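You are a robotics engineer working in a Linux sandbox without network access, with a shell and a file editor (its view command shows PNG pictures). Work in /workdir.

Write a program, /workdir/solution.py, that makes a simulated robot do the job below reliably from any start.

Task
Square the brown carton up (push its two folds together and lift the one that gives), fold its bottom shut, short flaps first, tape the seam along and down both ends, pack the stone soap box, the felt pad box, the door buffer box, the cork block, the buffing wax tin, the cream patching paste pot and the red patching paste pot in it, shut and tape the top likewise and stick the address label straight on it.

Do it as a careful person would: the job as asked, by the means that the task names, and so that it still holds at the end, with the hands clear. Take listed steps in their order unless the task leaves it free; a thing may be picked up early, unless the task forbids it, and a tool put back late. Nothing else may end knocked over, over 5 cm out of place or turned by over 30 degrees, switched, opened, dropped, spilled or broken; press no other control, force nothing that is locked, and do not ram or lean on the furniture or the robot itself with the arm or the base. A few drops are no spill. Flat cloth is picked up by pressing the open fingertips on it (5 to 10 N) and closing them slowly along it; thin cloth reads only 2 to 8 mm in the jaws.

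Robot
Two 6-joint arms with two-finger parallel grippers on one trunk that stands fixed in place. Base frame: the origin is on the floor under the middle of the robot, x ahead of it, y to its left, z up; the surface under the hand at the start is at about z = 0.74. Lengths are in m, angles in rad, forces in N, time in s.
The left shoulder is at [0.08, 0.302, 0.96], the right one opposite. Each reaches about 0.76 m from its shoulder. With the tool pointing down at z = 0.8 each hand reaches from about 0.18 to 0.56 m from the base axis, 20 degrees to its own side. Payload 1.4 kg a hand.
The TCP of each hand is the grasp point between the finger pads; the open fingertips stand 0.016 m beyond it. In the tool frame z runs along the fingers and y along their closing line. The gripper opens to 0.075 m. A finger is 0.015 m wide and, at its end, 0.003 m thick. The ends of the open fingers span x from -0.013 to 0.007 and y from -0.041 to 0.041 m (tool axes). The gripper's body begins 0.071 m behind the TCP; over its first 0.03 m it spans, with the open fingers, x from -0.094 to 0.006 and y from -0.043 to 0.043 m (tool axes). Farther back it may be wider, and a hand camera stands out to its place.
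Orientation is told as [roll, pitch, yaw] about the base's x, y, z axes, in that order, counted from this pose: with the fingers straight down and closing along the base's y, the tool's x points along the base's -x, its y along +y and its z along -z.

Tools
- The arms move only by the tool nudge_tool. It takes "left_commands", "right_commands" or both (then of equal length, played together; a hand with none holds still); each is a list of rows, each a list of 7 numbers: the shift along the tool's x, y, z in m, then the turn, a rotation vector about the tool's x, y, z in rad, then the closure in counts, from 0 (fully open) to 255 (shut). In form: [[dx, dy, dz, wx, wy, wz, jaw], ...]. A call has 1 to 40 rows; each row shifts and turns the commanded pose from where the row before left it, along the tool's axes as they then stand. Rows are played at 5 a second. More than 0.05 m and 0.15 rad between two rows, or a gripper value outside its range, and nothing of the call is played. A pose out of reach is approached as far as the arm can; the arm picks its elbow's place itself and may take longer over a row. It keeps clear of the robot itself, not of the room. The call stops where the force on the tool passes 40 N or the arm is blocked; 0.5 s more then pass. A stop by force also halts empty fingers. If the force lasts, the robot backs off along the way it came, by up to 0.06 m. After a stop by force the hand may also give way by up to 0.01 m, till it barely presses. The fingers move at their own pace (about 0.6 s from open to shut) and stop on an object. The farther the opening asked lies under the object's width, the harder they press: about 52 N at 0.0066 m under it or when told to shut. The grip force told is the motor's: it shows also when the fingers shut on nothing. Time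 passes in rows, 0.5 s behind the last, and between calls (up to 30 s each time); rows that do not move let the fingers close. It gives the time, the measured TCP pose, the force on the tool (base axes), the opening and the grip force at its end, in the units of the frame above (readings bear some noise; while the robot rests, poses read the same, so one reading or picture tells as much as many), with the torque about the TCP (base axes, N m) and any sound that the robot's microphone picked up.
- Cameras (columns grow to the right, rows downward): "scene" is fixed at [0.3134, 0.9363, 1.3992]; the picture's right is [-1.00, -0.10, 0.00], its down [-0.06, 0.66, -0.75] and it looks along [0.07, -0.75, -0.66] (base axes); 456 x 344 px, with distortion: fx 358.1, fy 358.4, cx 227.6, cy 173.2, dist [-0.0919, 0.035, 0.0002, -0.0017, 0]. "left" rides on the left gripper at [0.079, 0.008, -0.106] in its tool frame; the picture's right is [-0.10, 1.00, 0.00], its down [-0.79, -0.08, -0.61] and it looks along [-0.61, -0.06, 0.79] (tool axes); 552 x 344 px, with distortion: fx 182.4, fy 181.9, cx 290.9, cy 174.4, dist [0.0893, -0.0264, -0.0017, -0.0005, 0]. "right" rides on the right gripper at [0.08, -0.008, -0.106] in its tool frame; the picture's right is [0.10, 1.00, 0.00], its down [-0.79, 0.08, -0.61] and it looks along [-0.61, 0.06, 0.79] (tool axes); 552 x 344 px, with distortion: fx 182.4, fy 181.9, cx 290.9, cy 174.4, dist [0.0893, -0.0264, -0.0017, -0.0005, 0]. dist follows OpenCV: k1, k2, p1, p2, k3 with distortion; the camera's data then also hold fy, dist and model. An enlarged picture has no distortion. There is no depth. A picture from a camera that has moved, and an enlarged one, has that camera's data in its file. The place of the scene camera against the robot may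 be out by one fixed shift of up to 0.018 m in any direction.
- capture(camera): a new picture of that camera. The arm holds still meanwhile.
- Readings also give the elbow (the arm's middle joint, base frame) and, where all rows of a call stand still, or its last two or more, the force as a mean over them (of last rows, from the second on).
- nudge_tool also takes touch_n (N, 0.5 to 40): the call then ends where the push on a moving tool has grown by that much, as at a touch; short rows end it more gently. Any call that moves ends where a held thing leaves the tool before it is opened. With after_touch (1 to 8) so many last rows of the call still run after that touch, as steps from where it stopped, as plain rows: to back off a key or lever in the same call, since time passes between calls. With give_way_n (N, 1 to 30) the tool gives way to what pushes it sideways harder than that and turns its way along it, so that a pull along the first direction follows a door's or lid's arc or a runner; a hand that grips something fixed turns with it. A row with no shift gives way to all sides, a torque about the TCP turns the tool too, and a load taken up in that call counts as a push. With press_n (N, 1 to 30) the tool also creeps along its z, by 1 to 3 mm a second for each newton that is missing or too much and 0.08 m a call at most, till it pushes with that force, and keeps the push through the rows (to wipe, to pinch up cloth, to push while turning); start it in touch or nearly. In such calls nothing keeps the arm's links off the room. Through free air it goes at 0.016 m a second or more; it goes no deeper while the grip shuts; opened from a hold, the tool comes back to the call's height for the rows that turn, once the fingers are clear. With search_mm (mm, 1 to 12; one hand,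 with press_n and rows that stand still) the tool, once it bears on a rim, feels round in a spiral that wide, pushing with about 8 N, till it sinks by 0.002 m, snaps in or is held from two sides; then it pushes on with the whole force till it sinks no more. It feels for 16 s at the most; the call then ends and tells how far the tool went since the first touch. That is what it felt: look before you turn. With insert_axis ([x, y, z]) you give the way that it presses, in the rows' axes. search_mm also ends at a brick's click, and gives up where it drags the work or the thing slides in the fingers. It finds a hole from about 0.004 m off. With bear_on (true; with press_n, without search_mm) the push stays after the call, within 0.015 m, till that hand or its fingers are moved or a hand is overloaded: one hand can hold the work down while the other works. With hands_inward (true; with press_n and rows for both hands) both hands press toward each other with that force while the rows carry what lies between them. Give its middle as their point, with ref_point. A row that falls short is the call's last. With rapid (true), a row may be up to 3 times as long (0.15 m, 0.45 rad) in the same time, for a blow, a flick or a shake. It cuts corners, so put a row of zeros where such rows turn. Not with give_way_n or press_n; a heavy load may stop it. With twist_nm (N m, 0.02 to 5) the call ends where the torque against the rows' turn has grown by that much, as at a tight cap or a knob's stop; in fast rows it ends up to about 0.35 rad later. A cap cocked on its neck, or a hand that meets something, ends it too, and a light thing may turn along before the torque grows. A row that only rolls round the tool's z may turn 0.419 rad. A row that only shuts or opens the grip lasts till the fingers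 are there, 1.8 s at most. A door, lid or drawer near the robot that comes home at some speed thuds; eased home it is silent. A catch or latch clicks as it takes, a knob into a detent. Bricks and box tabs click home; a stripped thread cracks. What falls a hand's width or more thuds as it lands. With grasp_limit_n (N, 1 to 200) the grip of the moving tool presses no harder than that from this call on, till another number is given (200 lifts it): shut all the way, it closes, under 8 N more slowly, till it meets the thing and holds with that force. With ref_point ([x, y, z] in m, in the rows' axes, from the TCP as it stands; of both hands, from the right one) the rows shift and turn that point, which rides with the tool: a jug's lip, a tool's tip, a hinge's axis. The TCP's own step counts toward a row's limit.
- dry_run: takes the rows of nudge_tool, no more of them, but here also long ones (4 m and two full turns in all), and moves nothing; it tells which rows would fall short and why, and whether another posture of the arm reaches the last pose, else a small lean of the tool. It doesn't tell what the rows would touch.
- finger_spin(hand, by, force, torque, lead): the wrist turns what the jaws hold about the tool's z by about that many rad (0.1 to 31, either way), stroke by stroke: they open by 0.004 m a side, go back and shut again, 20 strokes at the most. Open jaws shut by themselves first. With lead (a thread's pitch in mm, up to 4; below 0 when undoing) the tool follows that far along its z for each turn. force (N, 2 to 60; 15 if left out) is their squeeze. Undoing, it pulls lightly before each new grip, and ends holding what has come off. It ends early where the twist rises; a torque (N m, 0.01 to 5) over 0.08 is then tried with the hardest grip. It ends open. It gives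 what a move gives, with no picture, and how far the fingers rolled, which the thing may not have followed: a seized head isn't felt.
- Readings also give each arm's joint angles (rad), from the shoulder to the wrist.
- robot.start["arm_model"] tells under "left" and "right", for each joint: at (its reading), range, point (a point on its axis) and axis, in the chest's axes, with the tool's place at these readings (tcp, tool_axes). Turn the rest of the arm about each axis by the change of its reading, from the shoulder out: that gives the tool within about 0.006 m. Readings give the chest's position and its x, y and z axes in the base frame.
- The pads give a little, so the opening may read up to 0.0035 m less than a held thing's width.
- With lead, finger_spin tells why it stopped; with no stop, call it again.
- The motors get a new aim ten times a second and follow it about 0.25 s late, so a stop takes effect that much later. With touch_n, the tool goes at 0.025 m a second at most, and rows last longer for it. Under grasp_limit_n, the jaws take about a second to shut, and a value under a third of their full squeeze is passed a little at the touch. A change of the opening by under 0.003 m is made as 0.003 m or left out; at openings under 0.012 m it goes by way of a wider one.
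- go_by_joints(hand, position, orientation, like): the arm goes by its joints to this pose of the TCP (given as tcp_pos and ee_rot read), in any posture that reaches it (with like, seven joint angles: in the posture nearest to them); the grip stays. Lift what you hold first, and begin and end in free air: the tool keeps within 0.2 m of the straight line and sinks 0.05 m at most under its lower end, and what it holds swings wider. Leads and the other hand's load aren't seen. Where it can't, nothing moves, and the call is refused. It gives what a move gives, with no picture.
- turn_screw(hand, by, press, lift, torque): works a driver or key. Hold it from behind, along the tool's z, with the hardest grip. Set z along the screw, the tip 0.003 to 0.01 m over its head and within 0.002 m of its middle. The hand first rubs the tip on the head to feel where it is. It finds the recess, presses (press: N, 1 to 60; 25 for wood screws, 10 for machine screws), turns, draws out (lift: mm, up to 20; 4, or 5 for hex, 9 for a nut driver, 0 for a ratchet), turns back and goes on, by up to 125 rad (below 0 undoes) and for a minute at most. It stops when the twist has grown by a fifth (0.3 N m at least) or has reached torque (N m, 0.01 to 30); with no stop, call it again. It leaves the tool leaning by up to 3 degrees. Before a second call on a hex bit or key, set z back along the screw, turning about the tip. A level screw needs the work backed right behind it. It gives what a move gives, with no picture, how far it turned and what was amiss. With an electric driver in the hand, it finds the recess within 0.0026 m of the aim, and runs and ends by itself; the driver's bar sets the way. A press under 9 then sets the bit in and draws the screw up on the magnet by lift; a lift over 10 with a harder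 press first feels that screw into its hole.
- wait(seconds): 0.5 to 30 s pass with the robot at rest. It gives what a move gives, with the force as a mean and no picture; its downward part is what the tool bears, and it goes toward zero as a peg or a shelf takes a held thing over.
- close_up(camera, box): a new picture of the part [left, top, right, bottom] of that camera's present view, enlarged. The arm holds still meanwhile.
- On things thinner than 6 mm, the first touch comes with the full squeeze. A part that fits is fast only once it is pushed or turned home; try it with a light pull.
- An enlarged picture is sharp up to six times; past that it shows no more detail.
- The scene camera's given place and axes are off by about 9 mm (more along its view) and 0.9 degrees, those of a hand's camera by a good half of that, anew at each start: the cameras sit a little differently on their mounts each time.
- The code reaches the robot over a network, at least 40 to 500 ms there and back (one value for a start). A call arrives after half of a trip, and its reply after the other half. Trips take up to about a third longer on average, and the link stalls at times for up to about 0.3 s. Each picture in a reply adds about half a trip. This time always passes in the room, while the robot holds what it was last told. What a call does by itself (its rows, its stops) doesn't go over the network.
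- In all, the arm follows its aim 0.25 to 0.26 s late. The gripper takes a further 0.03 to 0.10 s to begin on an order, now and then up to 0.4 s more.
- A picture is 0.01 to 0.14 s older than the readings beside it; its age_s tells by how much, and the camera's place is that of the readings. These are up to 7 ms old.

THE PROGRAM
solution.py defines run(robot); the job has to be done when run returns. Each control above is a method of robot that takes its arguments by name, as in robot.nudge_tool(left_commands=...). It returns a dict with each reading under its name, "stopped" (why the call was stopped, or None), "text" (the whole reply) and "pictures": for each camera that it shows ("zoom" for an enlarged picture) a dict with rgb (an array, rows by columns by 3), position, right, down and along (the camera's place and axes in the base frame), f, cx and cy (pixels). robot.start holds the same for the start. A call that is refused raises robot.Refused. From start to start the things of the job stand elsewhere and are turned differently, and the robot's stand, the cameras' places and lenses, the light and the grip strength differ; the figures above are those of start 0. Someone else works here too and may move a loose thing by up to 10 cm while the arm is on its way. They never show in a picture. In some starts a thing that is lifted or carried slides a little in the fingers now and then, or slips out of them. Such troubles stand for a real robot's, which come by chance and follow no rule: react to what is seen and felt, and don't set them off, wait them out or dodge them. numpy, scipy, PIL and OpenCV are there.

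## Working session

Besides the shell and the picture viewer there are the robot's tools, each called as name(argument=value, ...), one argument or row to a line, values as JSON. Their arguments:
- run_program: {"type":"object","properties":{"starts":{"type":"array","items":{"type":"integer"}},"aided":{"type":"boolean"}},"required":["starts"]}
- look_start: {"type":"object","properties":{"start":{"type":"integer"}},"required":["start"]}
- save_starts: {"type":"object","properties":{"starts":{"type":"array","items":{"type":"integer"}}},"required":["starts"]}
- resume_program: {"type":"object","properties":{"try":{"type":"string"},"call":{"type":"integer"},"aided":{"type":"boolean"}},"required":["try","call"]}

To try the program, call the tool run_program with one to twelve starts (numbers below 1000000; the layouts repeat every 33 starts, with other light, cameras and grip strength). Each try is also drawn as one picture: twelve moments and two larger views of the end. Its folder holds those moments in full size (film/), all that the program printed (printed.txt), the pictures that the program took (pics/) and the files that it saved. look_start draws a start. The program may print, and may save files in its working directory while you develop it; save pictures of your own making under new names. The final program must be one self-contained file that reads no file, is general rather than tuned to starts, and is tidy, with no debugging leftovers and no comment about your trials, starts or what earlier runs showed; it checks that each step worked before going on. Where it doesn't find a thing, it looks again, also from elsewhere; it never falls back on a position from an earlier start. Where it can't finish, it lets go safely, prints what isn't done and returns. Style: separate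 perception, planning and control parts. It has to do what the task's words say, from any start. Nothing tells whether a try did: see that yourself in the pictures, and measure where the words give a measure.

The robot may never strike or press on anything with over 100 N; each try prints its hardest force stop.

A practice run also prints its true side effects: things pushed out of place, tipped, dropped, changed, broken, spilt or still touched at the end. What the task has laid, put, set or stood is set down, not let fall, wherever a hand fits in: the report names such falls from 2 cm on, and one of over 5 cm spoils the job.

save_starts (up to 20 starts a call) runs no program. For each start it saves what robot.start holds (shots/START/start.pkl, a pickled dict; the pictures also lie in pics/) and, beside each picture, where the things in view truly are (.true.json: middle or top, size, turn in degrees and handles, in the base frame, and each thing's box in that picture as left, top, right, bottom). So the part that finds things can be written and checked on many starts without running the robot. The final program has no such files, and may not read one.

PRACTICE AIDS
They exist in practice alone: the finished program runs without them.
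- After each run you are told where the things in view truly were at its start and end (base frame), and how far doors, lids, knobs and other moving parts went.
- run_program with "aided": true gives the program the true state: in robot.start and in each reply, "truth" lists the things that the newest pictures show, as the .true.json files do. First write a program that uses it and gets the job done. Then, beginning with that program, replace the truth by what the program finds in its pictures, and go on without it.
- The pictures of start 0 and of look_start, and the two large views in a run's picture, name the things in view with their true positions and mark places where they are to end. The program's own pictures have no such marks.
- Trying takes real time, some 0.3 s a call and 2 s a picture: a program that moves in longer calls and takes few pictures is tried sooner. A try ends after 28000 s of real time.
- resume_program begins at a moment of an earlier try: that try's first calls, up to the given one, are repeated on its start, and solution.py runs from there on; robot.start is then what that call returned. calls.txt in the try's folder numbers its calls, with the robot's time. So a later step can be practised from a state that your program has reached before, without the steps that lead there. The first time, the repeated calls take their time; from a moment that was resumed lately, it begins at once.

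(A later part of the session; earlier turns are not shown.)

```bash
cd /workdir; cat src/40_eyes.py
```

```text
# How colours stand against the bench's: logs of (brightness, red over green, green over blue), and their spreads.
COLOURS = {
    'bench': ((0, 0, 0), (0.2, 0.04, 0.055)),
    'card': ((-0.22, 0.11, 0.145), (0.25, 0.035, 0.04)),
    'orange': ((-0.3, 0.33, 0.56), (0.35, 0.08, 0.13)),
    'red': ((-1.08, 1.07, -0.08), (0.35, 0.2, 0.12)),
    'paper': ((0.28, -0.15, -0.25), (0.2, 0.04, 0.05)),
    'blue': ((-0.2, -0.57, -0.47), (0.35, 0.18, 0.12)),
    'green': ((-0.2, -0.46, 0.33), (0.35, 0.14, 0.17)),
    'white': ((0.24, -0.12, -0.21), (0.2, 0.035, 0.045)),
    'cork': ((-0.3, 0.04, -0.04), (0.35, 0.07, 0.08)),
    'yellow': ((0.08, 0.03, 0.58), (0.25, 0.06, 0.14)),
    'cream': ((0.26, -0.11, -0.16), (0.2, 0.035, 0.045)),
    'clay': ((-0.66, 0.61, 0.04), (0.3, 0.14, 0.1)),
}
DIRECTIONS = 8
PLAIN_EDGE = 0.12        # what an edge's strength is taken for where it can't be seen


def tones(view, blur):
    return np.log(cv2.GaussianBlur(view.rgb.astype(np.float32), (0, 0), blur) + 10)


class Sight:
    """A hand picture made ready for matching: its edges by direction, its colours, and what the robot hides of it."""

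    def __init__(self, view, bench_tone):
        self.view, self.bench_tone = view, bench_tone
        dark = cv2.dilate((~lit(view)).astype(np.uint8), np.ones((7, 7), np.uint8))
        hull = hand_hull(view.opening)[1:]
        own = self.shadow_of(view.tool[0] + hull[:, :3] @ view.tool[1].T, hull[:, 3] + 0.004)
        self.clear = 1 - (own & dark | self.shadow_of(*view.other_arm))
        self.clear[[0, -1]], self.clear[:, [0, -1]] = 0, 0
        tone = tones(view, 0.7)
        across, down = (cv2.Sobel(tone, cv2.CV_32F, *order, scale=1 / 8) for order in ((1, 0), (0, 1)))
        xx, xy, yy = (across * across).mean(2), (across * down).mean(2), (down * down).mean(2)
        steep = [np.sqrt(np.maximum(xx * sind(way) ** 2 - 2 * xy * sind(way) * cosd(way) + yy * cosd(way) ** 2, 0))
                 for way in np.arange(DIRECTIONS) * 180 / DIRECTIONS]
        strengths = [np.maximum(steep[i] - steep[i - DIRECTIONS // 2], 0) for i in range(DIRECTIONS)]
        self.edges = np.vstack([255 * np.where(self.clear, strength / (strength + 0.03), PLAIN_EDGE)
                                for strength in strengths]).astype(np.uint8)
        self.likenesses = {}

    def shadow_of(self, middles, radii):
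        """The pixels that these balls cover."""
        rows, columns = self.view.rgb.shape[:2]
        grid = np.stack(np.meshgrid(np.arange(2, columns, 4), np.arange(2, rows, 4)), -1)
        rays = self.view.local_rays(grid) @ self.view.axes.T
        offsets = middles - self.view.position
        along = rays @ offsets.T / np.linalg.norm(rays, axis=1)[:, None]
        covered = ((along > 0) & ((offsets ** 2).sum(1) - along ** 2 < radii ** 2)).any(1)
        return cv2.resize(covered.reshape(grid.shape[:2]).astype(np.uint8), (columns, rows), interpolation=cv2.INTER_NEAREST)

    def colours(self, blur=1.0):
        red, green, blue = cv2.split(tones(self.view, blur) - self.bench_tone)
        return np.dstack([green, red - green, green - blue])

    def likeness(self, colour):
        """For each pixel, from 0 to 255, how like this colour it is."""
        if colour not in self.likenesses:
            middle, spread = np.float32(COLOURS[colour])
            off = (((self.colours(2.5 if colour == 'cork' else 1.0) - middle) / spread) ** 2).sum(2)
            likeness = self.clear / (1 + (off / 4) ** 2)
            if colour == 'cork':
                speckle = cv2.GaussianBlur(np.abs(tones(self.view, 0.6) - tones(self.view, 1.5))[..., 1], (0, 0), 1.6)
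                likeness = np.sqrt(likeness) * np.clip((speckle - 0.03) / 0.06, 0, 1)
            self.likenesses[colour] = (255 * likeness).astype(np.uint8)
        return self.likenesses[colour]

    def sharpness(self, points):
        """Pixels per millimetre on a level face at these points; zero where they are hidden or seen too flatly."""
        rays = points - self.view.position
        steepness = -rays[..., 2] / np.linalg.norm(rays, axis=-1)
        scale = self.view.lens[0, 0] / 1000 / np.maximum(rays @ self.view.axes[:, 2], 0.05)
        return self.view.sample(points, self.clear) * np.where(steepness > 0.4, scale * steepness, 0)


class Shape:
    """A thing's faces and edges in its own axes (far, left, z), as points to look for in pictures."""

    def __init__(self, spacing):
        self.spacing = spacing
        self.triangles, self.edges, self.patches, self.around = [], [], {}, []

    def edge(self, a, b):
        count = max(1, round(norm(b - a) / self.spacing))
        self.edges += [(a + (b - a) * (i + 0.5) / count, unit(b - a)) for i in range(count)]

    def face(self, corners, colour=None, edges=None):
        """A flat convex face. Its edges are numbered by their first corners; all show unless some are given."""
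        corners = np.asarray(corners, float)
        middle, following = corners.mean(0), np.roll(corners, -1, 0)
        self.triangles += [(corners[0], a, b) for a, b in zip(corners[1:-1], corners[2:])]
        for i in range(len(corners)) if edges is None else edges:
            self.edge(corners[i], following[i])
        if colour:
            rim = np.vstack([corners, (corners + following) / 2])[::1 + len(corners) // 8]
            self.patches.setdefault(colour, []).extend([*(middle + 0.8 * (rim - middle)), *(middle + 0.45 * (rim - middle))[::2]])
        return self

    def prism(self, outline, low, high, colour, margin=0.007):
        """An upright solid on an outline of (far, left) corners, with nothing of its colour for a margin round it."""
        foot, top = (np.column_stack([outline, np.full(len(outline), z)]) for z in (low, high))
        boxy = len(outline) == 4
        self.face(top, colour)
        for i in range(len(outline)):
            self.face([foot[i - 1], foot[i], top[i], top[i - 1]], colour if colour == 'cork' else None, (0, 1) if boxy else (0,))
            outward = unit(top[i - 1] + top[i] - 2 * top.mean(0)) * margin
            self.around += [(colour, level[i - 1] + (level[i] - level[i - 1]) * part + outward)
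                            for level in (foot, top) for part in ((0.15, 0.5, 0.85) if boxy else (0.5,))]
        return self

    def sheet(self, corners, colour, edges, margin=0.01):
        """A face of one colour, which ends at those of its edges that show."""
        corners = np.asarray(corners, float)
        self.face(corners, colour, edges)
        for i in edges:
            a, b = corners[i], corners[(i + 1) % len(corners)]
            outward = unit(cross(b - a, cross(b - a, corners.mean(0) - a))) * margin
            self.around += [(colour, a + (b - a) * part + outward) for part in (0.15, 0.5, 0.85)]
        return self

    def first_hits(self, eye, points):
        """How far toward each point, as a part of the way, the line of sight first meets the thing."""
        a, b, c = np.array(self.triangles).transpose(1, 0, 2) - eye
        rays, normals = points - eye, np.cross(b - a, c - a)
        sides = np.sign([rays @ np.cross(p, q).T for p, q in ((a, b), (b, c), (c, a))])
        parts = (a * normals).sum(1) / (rays @ normals.T + 1e-15)
        return np.where((np.abs(sides.sum(0)) == 3) & (parts > 0), parts, np.inf).min(1)

    def seen_from(self, eye):
        """What shows from there: points of edges with their directions, and (colour, points on it, points beside it)."""
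        def showing(points):
            return (1 - self.first_hits(eye, points)) * np.linalg.norm(points - eye, axis=1) < 0.002

        edges = np.array(self.edges)
        patches = []
        for colour, points in self.patches.items():
            points, beside = np.array(points), np.array([point for like, point in self.around if like == colour]).reshape(-1, 3)
            patches.append((colour, points[showing(points)], beside[np.isinf(self.first_hits(eye, beside))]))
        return edges[showing(edges[:, 0])], patches


def rectangle(far, left, half_far, half_left):
    return np.array([far, left]) + np.array([[1, 1], [-1, 1], [-1, -1], [1, -1]]) * [half_far, half_left]


def circle(radius):
    return np.array([heading(turn)[:2] for turn in range(0, 360, 18)]) * radius * 1.008


class Match:
    """How well a shape fits some pictures, at places near a first guess."""

    def __init__(self, shape, sights, place):
        self.place = place
        self.radius = max(np.hypot(point[0], point[1]) for point, _ in shape.edges)
        self.weights = np.array([0.15, 1.2] if 'cork' in shape.patches else [1, 0.5])     # speckles are all edges
        self.parts = []
        for sight in sights:
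            eye = about_z(-rad(place.yaw)) @ (sight.view.position - at_height(place.centre, 0))
            self.parts.append((sight, *shape.seen_from(eye)))

    def scores(self, shifts, yaw, blur):
        """For each shift: the strength of its edges, the fit of its colours, and the part of its edges in view."""
        turn, total = about_z(rad(yaw)).T, np.zeros((3, len(shifts)))
        for sight, edges, patches in self.parts:
            view, (rows, columns) = sight.view, sight.clear.shape
            middles = (at_height(self.place.centre, 0) + shifts - view.position) @ view.axes

            def sampled(image, points, layers=0):
                pixels = np.clip(view.pixels(middles[:, None] + points @ turn @ view.axes), 0, [columns - 1, rows - 1])
                pixels[..., 1] += layers * rows
                return cv2.remap(image, pixels.astype(np.float32), None, cv2.INTER_LINEAR).mean(1) if len(points) else 0

            ends = [view.pixels(middles.mean(0) + (edges[:, 0] + edges[:, 1] * step) @ turn @ view.axes) for step in (0, 0.002)]
            ways = np.round(np.arctan2(*(ends[1] - ends[0]).T[::-1]) / np.pi * DIRECTIONS) % DIRECTIONS
            total[0] += sampled(blur(sight), edges[:, 0], ways) / 255
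            for colour, on, beside in patches:
                total[1] += (sampled(sight.likeness(colour), on) - sampled(sight.likeness(colour), beside)) / 255 / len(patches)
            total[2] += sampled(sight.clear, edges[:, 0])
        return total / len(self.parts)

    def best(self, reach, swing, step):
        """The best place within reach and swing (degrees), tried in steps of that length."""
        grid = np.arange(-np.ceil(reach / step), np.ceil(reach / step) + 1) * step
        shifts = np.array([(x, y, 0) for x in grid for y in grid if np.hypot(x, y) <= reach + step])
        count = int(np.ceil(rad(swing) * self.radius / step))
        yaws = self.place.yaw + np.linspace(-swing, swing, 2 * count + 1)
        blurred = {}

        def blur(sight):
            if sight not in blurred:
                pixels = step * sight.view.lens[0, 0] / norm(sight.view.position - self.place.centre)
                blurred[sight] = cv2.GaussianBlur(sight.edges, (0, 0), max(0.8, 0.45 * pixels))
            return blurred[sight]

        scores = np.array([self.scores(shifts, yaw, blur) for yaw in yaws])
        i, k = np.unravel_index(np.argmax(self.weights @ scores[:, :2]), (len(yaws), len(shifts)))
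        return Found(Place(self.place.centre + shifts[k], yaws[i]), *scores[i, :, k], self.weights)


class Found:
    """Where a shape fits best, and how well, counting only what is in view."""

    def __init__(self, place, edges, colours, in_view, weights):
        self.place, self.in_view = place, in_view
        self.edges = (edges - PLAIN_EDGE * (1 - in_view)) / max(in_view, 0.3)
        self.colours = colours / max(in_view, 0.3)
        self.score = weights @ [self.edges, self.colours]
        self.sure = self.score > 0.72 and in_view > 0.45


def fit(shape, sights, place, reach, swing):
    """Coarse to fine, the best place of a shape within reach and swing (degrees) of a guess."""
    step = min(reach / 4, max(0.006, reach / 14))
    while True:
        match = Match(shape, sights, place)
        found = match.best(reach, swing, step)
        if step < 0.0008:
            return found
        place, reach, swing, step = found.place, 1.5 * step, min(swing, np.degrees(2 * step / match.radius)), step / 2.5


def clearest(sights, point, count):
    """The pictures that show the surroundings of a point best."""
    points = point + np.array([[heading(turn) * 0.035 for turn in range(0, 360, 45)]])
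    sharpness = [sight.sharpness(points).mean() * (sight.sharpness(points) > 0).mean() ** 2 for sight in sights]
    return [sights[i] for i in np.argsort(sharpness)[::-1][:count] if sharpness[i] > 0.25 * max(sharpness)]


def colour_chart(sights, colour, chart, z):
    """How like a colour each cell of the chart is at that height, and whether it was seen at all."""
    points = chart.points(z)
    total, weights = np.zeros((2, *chart.shape))
    for sight in sights:
        weight = sight.sharpness(points)
        total += weight * sight.view.sample(points, sight.likeness(colour)) / 255
        weights += weight
    return total / np.maximum(weights, 1e-3), weights > 0


def bench_tone(views):
    """The bench's usual colour in these pictures of one camera, taken from its sides, where the carton isn't."""
    points = Chart((0.3, 0.7), (-0.55, 0.55), 0.006).points(BENCH)
    seen = [view.sample(points, tones(view, 1))[(view.sample(points, lit(view).astype(np.uint8)) > 0) & (np.abs(points[..., 1]) > 0.25) &
                                                (np.linalg.norm(points - view.position, axis=2) < 2 * (view.position[2] - BENCH))]
            for view in views]
    return np.median(np.vstack(seen), 0).astype(np.float32)


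class Figure:
    """What is looked for: a shape, and the level patch of one colour that gives it away."""

    def __init__(self, shape, colour, patch, z, swing):
        self.shape, self.colour, self.patch, self.z, self.swing = shape, colour, patch, z, swing

    def guesses(self, sights, chart, yaw, count):
        """The places on a chart where such a patch stands out most."""
        likeness = colour_chart(sights, self.colour, chart, self.z)[0].astype(np.float32)
        radius = np.linalg.norm(self.patch, axis=1).max()
        half = int(1.45 * radius / chart.cell) + 2
        yaws = yaw + np.arange(-self.swing, self.swing + 1, 7.5) if len(self.patch) == 4 else [yaw]
        contrasts = []
        for turn in yaws:
            corners = -(self.patch @ about_z(rad(turn))[:2, :2].T)[:, ::-1] / chart.cell
            inside, all_round = (cv2.fillConvexPoly(np.zeros((2 * half + 1,) * 2, np.float32),
                                                    np.int32(16 * (half + corners * grown)), 1, shift=4) for grown in (0.92, 1.45))
            ring = all_round - inside
            contrasts.append(cv2.filter2D(likeness, -1, inside / inside.sum() - ring / ring.sum(), borderType=cv2.BORDER_CONSTANT))
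        most = np.max(contrasts, 0)
        rows, columns = np.nonzero((most == cv2.dilate(most, np.ones((half, half)))) & (most > max(0.04, 0.3 * most.max())))
        return [Place(chart.place(columns[i], rows[i], BENCH), yaws[np.argmax(contrasts, 0)[rows[i], columns[i]]])
                for i in np.argsort(-most[rows, columns])[:count]]

    def candidates(self, sights, chart, yaw=0.0, count=6):
        swing = min(self.swing, 22) if len(self.patch) == 4 else self.swing
        found = []
        for guess in self.guesses(sights, chart, yaw, count):
            best = clearest(sights, at_height(guess.centre, self.z), 6)
            fits = [fit(self.shape, best, Place(guess.centre, guess.yaw + turn), 4 * chart.cell, swing)
                    for turn in range(0, 180, 45 if self.swing == 90 else 180)]
            found.append(max(fits, key=lambda one: one.score))
        return sorted(found, key=lambda one: -one.score)


def block_figure(outline, low, high, colour, swing, spacing, margin=0.007):
    return Figure(Shape(spacing).prism(outline, low, high, colour, margin), colour, outline, high, swing)


def label_figure(z):
    return block_figure(rectangle(0, 0, LABEL_LENGTH / 2, LABEL_WIDTH / 2), z - 0.0002, z, 'paper', 75, 0.012)


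def gun_figure():
    shape = Shape(0.014).prism(circle(ROLL), BENCH + 0.005, ROLL_TOP, 'orange')
    shape.patches['orange'] = [at_height(point, ROLL_TOP) for point in circle((ROLL + HUB) / 2)]
    shape.face([at_height(point, ROLL_TOP + 0.002) for point in circle(HUB)], 'red')
    shape.prism(rectangle(-0.126, HANDLE_LEFT, 0.064, 0.0115), HANDLE_HEIGHT - 0.008, HANDLE_HEIGHT + 0.017, 'red', 0.009)
    return Figure(shape, 'red', circle(HUB), ROLL_TOP, 60)


FIGURES = {good: block_figure(circle(good.width / 2) if good.round else rectangle(0, 0, good.length / 2, good.width / 2),
                              BENCH, BENCH + good.height, good.colour, 0 if good.round else 90, 0.008) for good in GOODS}
FIGURES['flat'] = block_figure(rectangle(0, 0, WALL / 2 + FLAP, FLAT_HALF), BENCH + 0.003, BENCH + 0.007, 'card', 60, 0.02, 0.012)
FIGURES['gun'], FIGURES['label'] = gun_figure(), label_figure(FEEDER_TOP)


def find_things(things, sights, known):
    """The places of those things that these pictures show, the best fits first and none where another one is."""
    candidates = []
    for thing in things:
        if thing == 'flat':
            chart = Chart((0.1, 0.85), (-0.45, 0.55), 0.006)
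        else:
            chart = Chart((0.18, 0.86), (-0.25, 0.72) if thing in GOODS else (-0.75, 0.05), 0.004)
        candidates += [(thing, found) for found in FIGURES[thing].candidates(sights, chart, 0, 2 if thing == 'flat' else 6)]
    places = {}
    for thing, found in sorted(candidates, key=lambda candidate: -candidate[1].score):
        if thing not in places and found.sure and all(norm(found.place.centre - other.centre) > 0.03
                                                      for other in [*known, *places.values()]):
            places[thing] = found.place
    return places


def bench_shape():
    """The bench's near edge and ends, from the middle of that edge."""
    shape = Shape(0.03)
    for side in (-1, 1):
        for corners in ([(0, side * 0.2), (0, side * BENCH_HALF), (0.04, side * BENCH_HALF), (0.04, side * 0.2)],
                        [(0, side * BENCH_HALF), (0.45, side * BENCH_HALF), (0.45, side * 0.61), (0, side * 0.61)]):
            shape.sheet([at_height(corner, BENCH) for corner in corners], 'bench', (0,), 0.02)
    return shape


def board_shape():
    """The leaflet that leans at the back of the bench, from the middle of its lower edge."""
    half = BOARD_LENGTH / 2
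    corners = [(0, -half, BENCH), (0, half, BENCH), (BOARD_LEAN, half, BOARD_TOP), (BOARD_LEAN, -half, BOARD_TOP)]
    return Shape(0.025).sheet(corners, 'paper', range(4), 0.015)


def carton_shape(carton, flap=None):
    """The whole carton, or only the free edge of one flap, as far as the rest lets that be seen."""
    shape = Shape(0.012 if flap else 0.02)
    for name, corners, edges in carton.panels():
        if flap:
            shape.face(corners, None, (2,) if name == flap else ())
        else:
            shape.sheet(corners, 'card', edges)
    return shape


def fit_carton(carton, sights, reach, swing, unknown):
    """The carton as these pictures show it, and how well it fits. unknown gives a range for some of its angles."""
    def best_angle(name, angles, blur):
        trials = [carton.changed(**{name: angle}) for angle in angles]
        return max(trials, key=lambda trial: Match(carton_shape(trial, name != 'shear' and name), sights, trial.place).best(0, 0, blur).score)

    for _ in range(2):
        carton = carton.changed(fit(carton_shape(carton), sights, carton.place, reach, swing).place)
        for name, (low, high) in unknown.items():
            carton = best_angle(name, np.linspace(low, high, 2 + int((high - low) / 3)), 0.004)
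            carton = best_angle(name, carton.angles[name] + np.linspace(-2, 2, 5), 0.002)
        reach, swing = 0.008, 3
    found = fit(carton_shape(carton), sights, carton.place, 0.004, 2)
    return carton.changed(found.place), found


def find_bench(sights):
    marks = (0.22, 0.45), (0.22, 0.25), (0.22, -0.35), (0.45, 0.65), (0.45, -0.65)
    return fit(bench_shape(), [sight for mark in marks for sight in clearest(sights, at_height(mark, BENCH), 2)],
               Place((0.26, 0), 0), 0.13, 4)


def find_board(sights):
    return fit(board_shape(), clearest(sights, np.array([0.75, 0, BENCH]), 5), Place((0.72, 0), 0), 0.22, 20)


def tape_cover(carton, sights):
    """How much of the seam, and of the strips down the left and the right end, shows as tape."""
    place, shape, top = carton.place, carton_shape(carton), RIM[carton.end] + CARD / 2
    end = HALF_LENGTH + CARD
    strips = [[(far, left, top + 0.002) for left in np.linspace(-0.1, 0.1, 21) for far in (-0.009, 0.009)]]
    strips += [[(far, side * end, top - down) for down in np.linspace(0.01, 0.03, 5) for far in (-0.008, 0.008)] for side in (1, -1)]
    covers = []
    for strip in map(np.array, strips):
        points, best = at_height(place.centre, 0) + strip @ about_z(rad(place.yaw)).T, np.zeros(len(strip))
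        for sight in sights:
            eye = about_z(-rad(place.yaw)) @ (sight.view.position - at_height(place.centre, 0))
            likeness = sight.view.sample(points[None], sight.likeness('orange'))[0] / 255
            best = np.maximum(best, likeness * (shape.first_hits(eye, strip) > 0.99))
        covers.append(float(np.mean(best > 0.3)))
    return covers


class Eyes:
    """The hand cameras, and the bench's colour as each of them sees it."""

    def __init__(self, rig, views):
        self.rig = rig
        self.bench_tones = {hand: bench_tone([view for view in views if view.camera == hand]) for hand in HANDS}

    def sight_of(self, view):
        return Sight(view, self.bench_tones[view.camera])

    def look(self, hand, middle=None, radius=0.0):
        """A new picture, or one enlarged on a ball."""
        if middle is None:
            return self.sight_of(self.rig.look(hand))
        view = self.rig.placed(self.rig.lenses[hand])
        pixels = view.project(middle + radius * np.vstack([view.axes.T[:2], -view.axes.T[:2]]))
        size = np.array(view.rgb.shape[1::-1])
        return self.sight_of(self.rig.look(hand, [*np.clip(pixels.min(0), 0, size - 80), *np.clip(pixels.max(0), 80, size)]))
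```

```bash
cd /workdir; cat src/50_planning.py
```

```text
# ======================================================================================================================
# Planning
# ======================================================================================================================

# Postures for the first look round, (x, y, z, pitch, roll, spin) for the left and the right hand.
SURVEY = [
    ((0.36, 0.33, 0.98, 20, 0, 0), (0.36, -0.33, 0.98, 20, 0, 0)),
    ((0.42, 0.13, 0.89, 21, 7, 61), (0.35, -0.28, 0.93, 34, -7, 105)),
    ((0.35, 0.47, 1.0, 26, -8, 129), (0.36, -0.09, 0.9, 26, 3, 117)),
    ((0.44, 0.36, 0.93, 51, -18, 70), (0.45, -0.05, 0.89, 9, -5, 138)),
    ((0.43, 0.44, 0.97, 1, 23, -1), (0.47, 0.01, 0.99, 27, 23, 94)),
    ((0.35, 0.35, 0.96, 11, 42, -56), (0.41, -0.04, 0.92, 14, 30, 107)),
    ((0.49, 0.49, 1.02, 24, -3, -75), (0.52, 0.0, 0.9, 22, 2, 129)),
    ((0.33, 0.33, 0.95, 16, -25, -84), (0.33, -0.04, 0.95, 37, -5, 110)),
    ((0.4, -0.04, 0.98, 13, -23, 16), (0.37, -0.49, 0.99, 15, 9, 33)),
    ((0.33, 0.08, 0.99, 44, 14, -100), (0.42, -0.38, 1.02, 18, 26, -83)),
    ((0.38, 0.09, 0.93, 8, -23, -123), (0.43, -0.47, 0.92, 27, 24, -132)),
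    ((0.48, -0.1, 0.99, 18, -36, -143), (0.39, -0.43, 0.92, 44, 12, -124)),
    ((0.53, 0.17, 1.0, 24, 0, 0), (0.53, -0.2, 1.0, 24, 0, 0)),
    ((0.52, 0.45, 1.0, 25, 0, 0), (0.51, -0.47, 1.0, 25, 0, 0)),
]
LOOKOUTS = [{hand: (np.array([x, y * SIDE[hand], z]), facing(-yaw * SIDE[hand], pitch)) for hand in HANDS}    # facing the carton
            for x, y, z, yaw, pitch in ((0.29, 0.2, 1.03, 52, 38), (0.37, 0.27, 1.03, 72, 40), (0.28, 0.13, 1.1, 35, 30))]
REST = LOOKOUTS[0]
ASIDE = {hand: (np.array([0.36, 0.33 * SIDE[hand], 1.03]), facing(0, 35)) for hand in HANDS}
PAD, HOLD_DEPTH = np.array([-0.003, 0, 0.006]), 0.009      # the middle of the fingers' hold, and how far under a good's top
FOLD_OPENING, GUN_OPENING, LABEL_OPENING = 0.022, 0.065, 0.04
FOLD_HEIGHT = CARD + END_WALL * sind(2)
OVERBEND = 138
LABEL_ACROSS = -0.032             # the label's middle from the seam
FAR_TILT = -49                    # the gun's tilt that keeps its blade off the wall that the tape ends on

# For a quarter turn of the carton, by its open end and whether it lies: how far its far lower edge is from its place,
# and where the fingertips take it, as (far, up) from that edge.
ROLLS = {('bottom', True): (FLAP + WALL / 2, (-0.165, 0.068)), ('bottom', False): (HALF_WIDTH + CARD / 2, (-0.118, 0.148)),
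         ('top', True): (WALL / 2 + CARD, (-0.098, 0.09))}


class Stations:
    """Where the carton stands for each step: in reach of both arms, between the bench's edge and the leaflet."""

    def __init__(self, bench, front):
        edge = bench.centre[0]
        out, back = np.clip(edge - 0.3, 0, 0.03), np.clip(0.61 - front, 0, 0.03)
        self.flat = Place((0.46 - back, -0.015), 0)
        self.fold = Place((0.42 + out, 0), 14)
        self.tape = Place((0.445 + out / 3 - back / 3, -0.03), 52)
        self.lying = Place((max(0.37, edge + 0.04) + FLAP + WALL / 2, 0), 0)
        self.pack = Place((0.425 + out, 0.03), 25)
        self.labels = [Place((0.44 + out / 3, 0.07), yaw) for yaw in (5, -15)]
        self.room = Block(Place((0.45, 0.005), 0), 0.24, 0.3, RIM['top'] + FLAP)
        spots = [at_height((x, y), BENCH) for x in np.arange(0.36, 0.62, 0.02) for y in np.arange(0.26, 0.64, 0.02)]
        self.spots = sorted((spot for spot in spots if on_bench(bench, spot) > 0.05), key=lambda spot: norm(spot[:2] - (0.42, 0.36)))


def on_bench(bench, point):
    """How far a point lies inside the bench's near edge and its ends."""
    return min((point - bench.centre) @ bench.far, BENCH_HALF - abs((point - bench.centre) @ bench.left))


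def ease(hand, pose):
    """How far a pose is from the arm's limits, or its camera from the trunk and the bench; under zero it can't be had."""
    camera = pose[0] + pose[1] @ CAMERA_CUBE
    return min(reach_margin(hand, pose), 10 * min(TRUNK.distances(camera) - 0.03, camera[2] - BENCH - 0.022))


def easiest(hand, ways, enough=0.15):
    """The first of these ways (lists of poses) that the arm follows with ease, or else the one it follows best."""
    best, most = None, -np.inf
    for way in ways:
        margin = min(ease(hand, pose) for pose in way)
        if margin > most:
            best, most = way, margin
        if margin > enough:
            break
    return best


def clearance(hand, pose, hull, blocks):
    middles, radii = arm_balls(hand, pose, hull)
    return min([(middles[:, 2] - BENCH - radii).min()] + [(block.distances(middles) - radii).min() for block in blocks])


def within_reach(hand, pose):
    """This pose, or one near it with the joints inside their ranges."""
    return chain(hand, np.clip(solve_arm(hand, pose)[0], LIMITS[:, 0] + [0.12, 0.12, 0.7, 0.12, 0.12, 0.12], LIMITS[:, 1] - 0.12))[2]


def clear_way(hand, start, goal, hull, blocks):
    """Poses to swing through, the goal last, so that the arm and what it holds pass the blocks."""
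    wanted = min(0.02, clearance(hand, start, hull, blocks), clearance(hand, goal, hull, blocks)) - 0.003
    homeward = unit(at_height(shoulder_of(hand) - (start[0] + goal[0]) / 2, 0))
    detours = [Z * up + homeward * back + cross(Z, homeward) * side for up in (0, 0.04, 0.08, 0.13, 0.2, 0.27)
               for back in (0, 0.05, 0.11) for side in (0, 0.08, -0.08)]
    best, most = None, -np.inf
    for detour in sorted(detours, key=norm):
        lifted = [within_reach(hand, shifted(end, detour)) for end in (start, goal)]
        for way in ([lifted[0], goal], [lifted[1], goal], [*lifted, goal]) if detour.any() else ([goal],):
            room = np.inf
            for pose in (pose for a, b in zip([start] + way, way) for pose in swing_poses(hand, a, b, 0.025, 0.135)):
                room = min(room, clearance(hand, pose, hull, blocks))
                if room <= most:
                    break
            if room > most:
                best, most = way, room
            if most >= wanted:
                return best
    return best


def backed(pose, by):
    return pose[0] - pose[1][:, 2] * by, pose[1]


def drag_way(hand, start, end):
    """Shut fingertips on the flat carton, from one place of it to another."""
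    along = 0.135 if hand == 'left' else -0.095
    places = [start.toward(end, part) for part in np.linspace(0, 1, 8)]
    return easiest(hand, ([with_point(place.at(along, 0, FLAT_TOP), facing(place.yaw, pitch, -roll * SIDE[hand]))
                           for place in places] for pitch in (0, -10, 10, 20, 30) for roll in (15, 25)))


def fold_way(flat, rise):
    """The right hand's pose for each angle of the end walls: one fingertip at the right fold, one over the top."""
    def pose(angle, pitch):
        fold = flat.at(END_WALL * (1 - cosd(angle)) - FLAT_HALF, 0, BENCH + CARD + END_WALL * sind(angle) + rise)
        axes = facing(flat.yaw, np.interp(angle, [30, 100], [0, pitch]), np.interp(angle, [20, 70], [28, 14]))
        return with_point(fold - Z * np.interp(angle, [2, 30], [0, 0.002]), axes, TIP - Y * FOLD_OPENING / 2)

    pitches = (0, 10, 20, 30, 40)
    margins = [min(reach_margin('right', pose(angle, pitch)) for angle in (60, 90, 120, 145)) for pitch in pitches]
    pitch = pitches[int(np.argmax(np.minimum(margins, 0.2)))]
    return lambda angle: pose(angle, pitch)


def clamp_ways(steps, grip):
    """Both hands' ways to move the carton clamped by its end walls between their shut fingertips.

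    Each step is a place on the bench, a tilt away from the robot about it, and a lift; grip is (far, up) from that place."""
    def pose(hand, edge, tilt, lift, pitch):
        inward = -SIDE[hand] * edge.left
        point = edge.at(SIDE[hand] * (HALF_LENGTH + CARD / 2 + FINGER_END[1]), grip[0] * cosd(tilt) + grip[1] * sind(tilt),
                        BENCH + lift + grip[1] * cosd(tilt) - grip[0] * sind(tilt))
        ahead = edge.far * cosd(pitch) + Z * sind(pitch)
        return with_point(point, pointing(edge.far * sind(pitch) - Z * cosd(pitch) + inward * tand(28), -ahead))

    parts = np.linspace(0, 1, len(steps))
    pitches = [np.interp(parts, [0, 0.35, 0.9], marks) for marks in itertools.product((15, 30, 45, 0, 55), (10, 25), (15, 25, 35, 45))]
    return {hand: easiest(hand, ([pose(hand, *step, pitch) for step, pitch in zip(steps, series)] for series in pitches), 0.3)
            for hand in HANDS}


def slide_steps(start, end):
    """The soft arms take most of the carton's weight, or it would tip instead of sliding."""
    count = 2 + int(max(norm(end.centre - start.centre) / 0.012, abs(wrap(end.yaw - start.yaw)) / 4))
    return ([(start, 0, lift) for lift in (0, 0.008)] + [(start.toward(end, part), 0, 0.017) for part in np.linspace(0, 1, count)] +
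            [(end, 0, lift) for lift in (0.017, 0.008, 0)])


def roll_steps(start, end, grip):
    """A quarter turn about the carton's far lower edge, which goes from start to end.

    The carton is lifted until it hangs over that edge, and then rolled on while the edge is pressed on the bench."""
    peak = np.degrees(np.arctan2(-grip[0], grip[1]))
    steps = [(start.toward(end.moved(0, -0.012), part), peak * min(1, 1.5 * part), 0.035 * part) for part in np.linspace(0, 1, 16)]
    steps += [(end.moved(0, -0.012 * part), peak, 0.035 * part) for part in (1, 0.75, 0.5, 0.25)]
    return steps + [(end, tilt, np.interp(tilt - peak, [0, 10], [0, -0.01])) for tilt in np.linspace(peak, 90, 13)]


class Flap:
    """How one hand's shut fingertips turn a flap, inward (sense 1) or outward, from the angle that it rests at.

    The left hand takes the left short flap and the far long one. Each hand reaches in from its own side with its camera
    outward: that way it fits between the long flaps."""

    def __init__(self, hand, carton, rim, short, rest, sense):
        self.short, self.rest, self.sense = short, rest, sense
        self.end, self.aside = carton.left * SIDE[hand], carton.far
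        if short:
            self.outward, self.hinge = self.end, carton.at(HALF_LENGTH * SIDE[hand], 0.02, rim - SHORT_DROP)
        else:
            self.outward, self.hinge = carton.far * SIDE[hand], carton.at(0, HALF_WIDTH * SIDE[hand], rim)
            if hand == 'right':
                self.end, self.aside = -carton.far, -carton.left

    def touch(self, turn):
        """The hand's pose on the flap turned that far, and the push that usually bends it on from there."""
        angle = self.rest + self.sense * turn
        lean, skew = (np.interp(angle, [90, 150], [38, 24]), 18) if self.short else (57, -12)
        axes = pointing(-Z - self.end * tand(lean) + self.aside * tand(skew), self.end)
        up, out = Z * cosd(angle) - self.outward * sind(angle), self.outward * cosd(angle) + Z * sind(angle)
        radius = np.interp(angle, [30, 150], [0.06, 0.054])
        point, face, lever = self.hinge + up * radius, out * self.sense, radius
        if self.sense * angle < 0 and self.sense > 0:
            point, face, lever = self.hinge + up * FLAP - Z * (FLAP - radius), self.outward, radius * cosd(angle / 2)
        elif self.sense < 0:
            point = point + face * (FLAP - radius) * tand(max(0, lean + angle))
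        corner = np.clip(-0.02 * face @ axes, -FINGER_END, FINGER_END)
        moment = np.interp(turn, [0, 10, 22, 35, 70, 150], [0, 0.7, 1, 1, 0.82, 0.66]) * (0.29 if self.short else 0.45)
        return with_point(point + face * CARD / 2, axes, TIP + corner), -face * moment / lever

    def turn_at(self, tip, aimed):
        """How far the flap is turned, from where the fingertips have got to when they were aimed at another turn."""
        position, axes = self.touch(aimed)[0]
        there, meant = (np.degrees(np.arctan2((self.hinge - point) @ self.outward, point[2] - self.hinge[2]))
                        for point in (tip, position + axes @ TIP))
        return aimed + self.sense * wrap(there - meant)


class Grasp:
    """The left hand on a good. The good squares itself to the jaws as they shut, so that roll and askew don't last.

    turn is from the good's length to the hand's heading, and shift is along that from its middle to the fingers."""

    def __init__(self, good, turn, pitch, shift, roll=0.0, askew=0.0):
        self.good, self.turn, self.pitch, self.shift, self.roll, self.askew = good, turn, pitch, shift, roll, askew
        self.span = good.length if turn % 180 == 90 else good.width
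        self.opening = min(OPEN, self.span / cosd(askew) + 0.014 * tand(abs(askew)) + 0.02)

    def taking(self, place):
        point = at_height(place.centre + heading(place.yaw + self.turn) * self.shift, BENCH + self.good.height - HOLD_DEPTH)
        return with_point(point, facing(place.yaw + self.turn + self.askew, self.pitch, self.roll), PAD)

    def corners(self):
        """The held good's outline at its foot and its top, in tool axes."""
        place = Place(ZERO, 0)
        position, axes = Grasp(self.good, self.turn, self.pitch, self.shift).taking(place)
        return (np.vstack([self.good.outline(place, BENCH + z) for z in (0, self.good.height)]) - position) @ axes

    def hull(self):
        corners = self.corners()[::6 if self.good.round else 1]
        return np.column_stack([corners + 0.2 * (corners.mean(0) - corners), np.full(len(corners), 0.01)])

    def setting(self, point, yaw, pitch, roll=0.0):
        """The hand's pose that has the good over a point, and its lowest edge level with it."""
        axes = facing(yaw, pitch, roll)
        position = with_point(point + heading(yaw) * self.shift, axes, PAD)[0]
        return at_height(position, point[2] - (self.corners() @ axes[2]).min()), axes


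class Slot:
    """Where a good goes in the open carton, and how the hand has to lean to fit in there."""

    def __init__(self, along, across, floor, pitch, roll, shift=0.0, on=None):
        self.along, self.across, self.floor, self.pitch, self.roll, self.shift = along, across, floor, pitch, roll, shift
        self.on = on

    def way(self, carton, grasp):
        """From over the flaps down to the slot."""
        def pose(part, z, pitch):
            return grasp.setting(carton.at(self.along * (0.6 + 0.4 * part), self.across * (0.5 + 0.5 * part), z),
                                 carton.yaw - 90, pitch, self.roll * (0.5 + 0.5 * part))

        return [easiest('left', ([pose(0, RIM['top'] + FLAP + 0.015, pitch)] for pitch in max(self.pitch, 5) + np.arange(0, 30, 5)))[0],
                pose(0, self.floor + 0.075, np.clip(self.pitch, 0, 28)), pose(0.2, self.floor + 0.04, min(self.pitch, 26)),
                pose(1, self.floor + 0.006, self.pitch), pose(1, self.floor, self.pitch)]


# The ends hold only low things: the short flaps swing far down into them as they are folded.
SLOTS = {SOAP: Slot(-0.066, -0.033, BENCH + 0.007, 28, -17, -0.01), CORK: Slot(-0.068, 0.035, BENCH + 0.007, 30, 18, -0.01),
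         FELT: Slot(0.008, -0.031, BENCH + 0.005, 5, -13, 0.012), TIN: Slot(0.004, 0.032, BENCH + 0.004, 3, 18),
         BUFFERS: Slot(0.07, 0.018, BENCH + 0.007, -9, 10, 0.014),
         CREAM_POT: Slot(0.006, -0.029, BENCH + 0.037, 10, -11, on=FELT), RED_POT: Slot(0.004, 0.03, BENCH + 0.034, 10, 12, on=TIN)}


def hover(pose):
    """A little over a pose of the left hand, and nearer where the arm wouldn't reach that."""
    homeward = unit(at_height(shoulder_of('left') - pose[0], 0))
    return easiest('left', ([shifted(pose, Z * 0.035 + homeward * back)] for back in (0, 0.006, 0.012, 0.018)), 0.06)[0]


def fits(pose, opening, blocks):
    """Whether the left hand can come down to this pose between the blocks."""
    if ease('left', pose) < (0.02 if pose[1][2, 2] > -0.7 else 0.08):
        return False
    middles, radii = arm_balls('left', pose, hand_hull(opening))
    return all((block.distances(middles) - radii).min() > 0.001 for block in blocks)


def find_grasp(good, place, blocks, to_pack):
    """The plainest grasp that fits: one that suits the good's slot, or else any that lifts it. None if there is none."""
    slot, radial = SLOTS[good], bearing(place.centre - shoulder_of('left'))
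    if to_pack:
        leans = [(slot.pitch + off, slot.shift, abs(off) / 8) for off in (0, 6, 12, 17, -6, -12)]
    else:
        leans = [(pitch, shift, abs(pitch - 15) / 20 - shift * 60) for pitch in range(0, 54, 4)
                 for shift in (0, -0.15 * good.length, -0.3 * good.length)[:3 - 2 * good.round]]
    if good.round:
        turns = [(radial - place.yaw + off, 0, abs(off) / 90) for off in range(-105, 120, 15)]
    else:
        turns = [(turn, askew, abs(askew) / 12 + abs(wrap(place.yaw + turn - radial)) / 180 + (turn % 180) / 60)
                 for turn in range(0, 360, 180 if to_pack or good.length > 0.065 else 90)
                 for askew in ((0, 15, -15, 30, -30) if turn % 180 == 0 else (0,))
                 if abs(wrap(place.yaw + turn + askew - radial)) < 115]
    choices = sorted((lean[2] + turn[2] + abs(roll) / 8, turn[0], *lean[:2], roll, turn[1])
                     for lean in leans for turn in turns for roll in ((0, 8, -8) if to_pack else (0, 8, -8, 16, -16)))
    for _, *choice in choices:
        grasp = Grasp(good, *choice)
        if fits(grasp.taking(place), grasp.opening, blocks):
            return grasp
    return None


def find_spot(grasp, spots, blocks, later_blocks, to_pack):
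    """Where on the bench to set a held good down: its place and the hand's pose. None if no spot will do.

    With to_pack it has to be ready for its slot there, once the later blocks stand too."""
    good = grasp.good
    pitch = grasp.pitch - np.clip(grasp.pitch - SLOTS[good].pitch, -8, 8)
    for spot in spots:
        radial = bearing(spot - shoulder_of('left'))
        for off in (0, 35, -35, 70, -70):
            place = Place(spot, radial + off - grasp.turn)
            outline = np.vstack([good.outline(place, BENCH), spot])
            if any(block.level_distances(outline).min() < 0.022 for block in blocks + later_blocks):
                continue
            pose = grasp.setting(spot, radial + off, pitch)
            if fits(pose, grasp.span + 0.02, blocks) and (not to_pack or fits(
                    Grasp(good, 0 if grasp.turn % 180 == 90 else grasp.turn, SLOTS[good].pitch + 6, SLOTS[good].shift).taking(place),
                    good.width + 0.02, blocks + later_blocks)):
                return place, pose
    return None


def handle_pose(gun, to_work):
    """The hand on the lying gun's handle: as it comes, or the other way round, as it has to be to work the gun."""
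    grip = WORK_GRIP if to_work else CARRY_GRIP
    return gun.at(HANDLE_LEFT, grip, HANDLE_HEIGHT), facing(gun.yaw, 10 * to_work, 0, 180 * to_work)


def on_gun(left, far, to_work=True):
    """A point of the held gun's middle plane, in tool axes."""
    gun = Place(ZERO, 0)
    position, axes = handle_pose(gun, to_work)
    return axes.T @ (gun.at(left, far, GUN_HEIGHT) - position)


def gun_hull(to_work):
    balls = [(*point, 0.026) for point in circle(0.029)[::3]] + [(-0.045, 0.06, 0.022), (-0.057, 0.1, 0.02), (HANDLE_LEFT, -0.178, 0.014)]
    return np.array([(*on_gun(left, far, to_work), radius) for left, far, radius in balls])


def find_gun_spot(bench, blocks):
    """A place right of the work where the gun lies so that the hand can take it either way round. None if there is none."""
    outline = [*circle(ROLL)[::2], (-0.071, 0.118), (-0.048, 0.118), (-0.071, 0.06), (-0.045, -0.06), (-0.039, -0.12),
               (-0.015, -0.12), (-0.039, -0.19), (-0.015, -0.19)]
    spots = [Place((x, y), yaw) for x in np.arange(0.26, 0.6, 0.015) for y in np.arange(-0.66, -0.34, 0.015) for yaw in range(20, 101, 10)]
    spots.sort(key=lambda spot: norm(spot.centre[:2] - (0.42, -0.42)) + abs(spot.yaw - 65) / 500)
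    for room in (0.03, 0.02, 0.01):
        for spot in spots:
            points = np.array([spot.at(*point) for point in outline])
            if (points[:, 1].max() > -0.29 or on_bench(bench, spot.centre) < 0.03 + room or
                    min(block.level_distances(points).min() for block in blocks) < room):
                continue
            poses = [shifted(handle_pose(spot, to_work), Z * up) for to_work in (False, True) for up in (0, 0.09)]
            if all(ease('right', pose) > 7 * room and clearance('right', pose, hand_hull(GUN_OPENING), blocks) > 0.003 for pose in poses):
                return spot
    return None


def roller_pose(carton, along, z, tilt):
    """The hand with the gun's roller over the seam, and the gun tilted from straight down toward the carton's left."""
    ahead = -Z * cosd(tilt) + carton.left * sind(tilt)
    gun = np.column_stack([ahead, cross(ahead, carton.far), -carton.far])
    return with_point(carton.at(along, 0, z), gun @ handle_pose(Place(ZERO, 0), True)[1], on_gun(*ROLLER_AT))


def seam_pose(carton, along, z):
    """The left hand's open fingertips on both long flaps."""
    def pose(lean):
        return with_point(carton.at(along, 0, z), pointing(-Z - carton.left * tand(lean), carton.left))

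    return easiest('left', ([pose(lean)] for lean in (30, 25, 20, 15, 10, 0)))[0]


def steady_pose(carton, z):
    """The left hand's shut fingertips on the shut carton's far flap, with the arm low and out of the gun's way."""
    return easiest('left', ([with_point(carton.at(0.045, 0.051, z + 0.003), facing(yaw, 75, 0, 90))]
                            for yaw in (-90, -82, -75, -65)))[0]


def peel_way(label, tilt, skew):
    """The right hand's way to the label's free end, and on with it off the feeder.

    skew is how far the fingers are turned in the plane of the pinched end."""
    pose = with_point(label.at(0, 0.013 - LABEL_LENGTH / 2, FEEDER_TOP),
                      pointing(label.far * cosd(tilt) - Z * sind(tilt), label.left) @ about_y(rad(skew)))
    return [backed(pose, 0.045), pose] + [shifted(pose, (Z - label.far / 2) * up) for up in (0.02, 0.06, 0.12)]


def lay_way(carton, skew):
    """The right hand's way that sets the hanging label's end on the near top flap, and lays the rest down from there."""
    axes, free = pointing(carton.left * cosd(32) - Z * sind(32), -carton.far) @ about_y(rad(skew)), LABEL_LENGTH - 0.012
    way = [with_point(carton.at(LABEL_LENGTH / 2 - free * cosd(angle), LABEL_ACROSS, RIM['top'] + CARD / 2 + free * sind(angle)), axes)
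           for angle in np.linspace(43, 4, 13)]
    return [shifted(way[0], Z * 0.03)] + way


def label_plan(label, cartons):
    """Which of these places of the carton, and which tilt and skew, let the right hand both take the label and lay it."""
    def margin(carton, tilt, skew):
        return min(ease('right', pose) for pose in peel_way(label, tilt, skew) + lay_way(carton, skew))

    plans = [(carton, tilt, skew) for skew in (0, 15, -15, 30, -30) for carton in cartons for tilt in (40, 48, 55, 32, 62)]
    return max(plans, key=lambda plan: min(margin(*plan), 0.1))


def rub_pose(carton, along, up, lean):
    """The left hand's fingertips over the label."""
    return with_point(carton.at(along, LABEL_ACROSS, RIM['top'] + CARD / 2 + up), pointing(-Z - carton.left * tand(lean), carton.left))


def view_pose(point, axes, distance):
    """The hand's pose, with these axes, that has a point in the free middle of its camera's view."""
    return with_point(point, axes, CAMERA + distance * np.array([-sind(10), 0, cosd(10)]))


def view_poses(hand, point, distance, pitch):
    """Poses from which the hand's camera sees a point from different sides."""
    radial = bearing(point - shoulder_of(hand))
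    return [within_reach(hand, view_pose(point, facing(radial + turn, pitch), distance)) for turn in (0, -40, 40)]


def end_view(carton, top):
    """The pose from which the right hand's camera sees the end wall that faces away from the robot."""
    return view_pose(carton.at(-0.08, 0, top - 0.01), facing(carton.yaw + 15, 50), 0.28)
```

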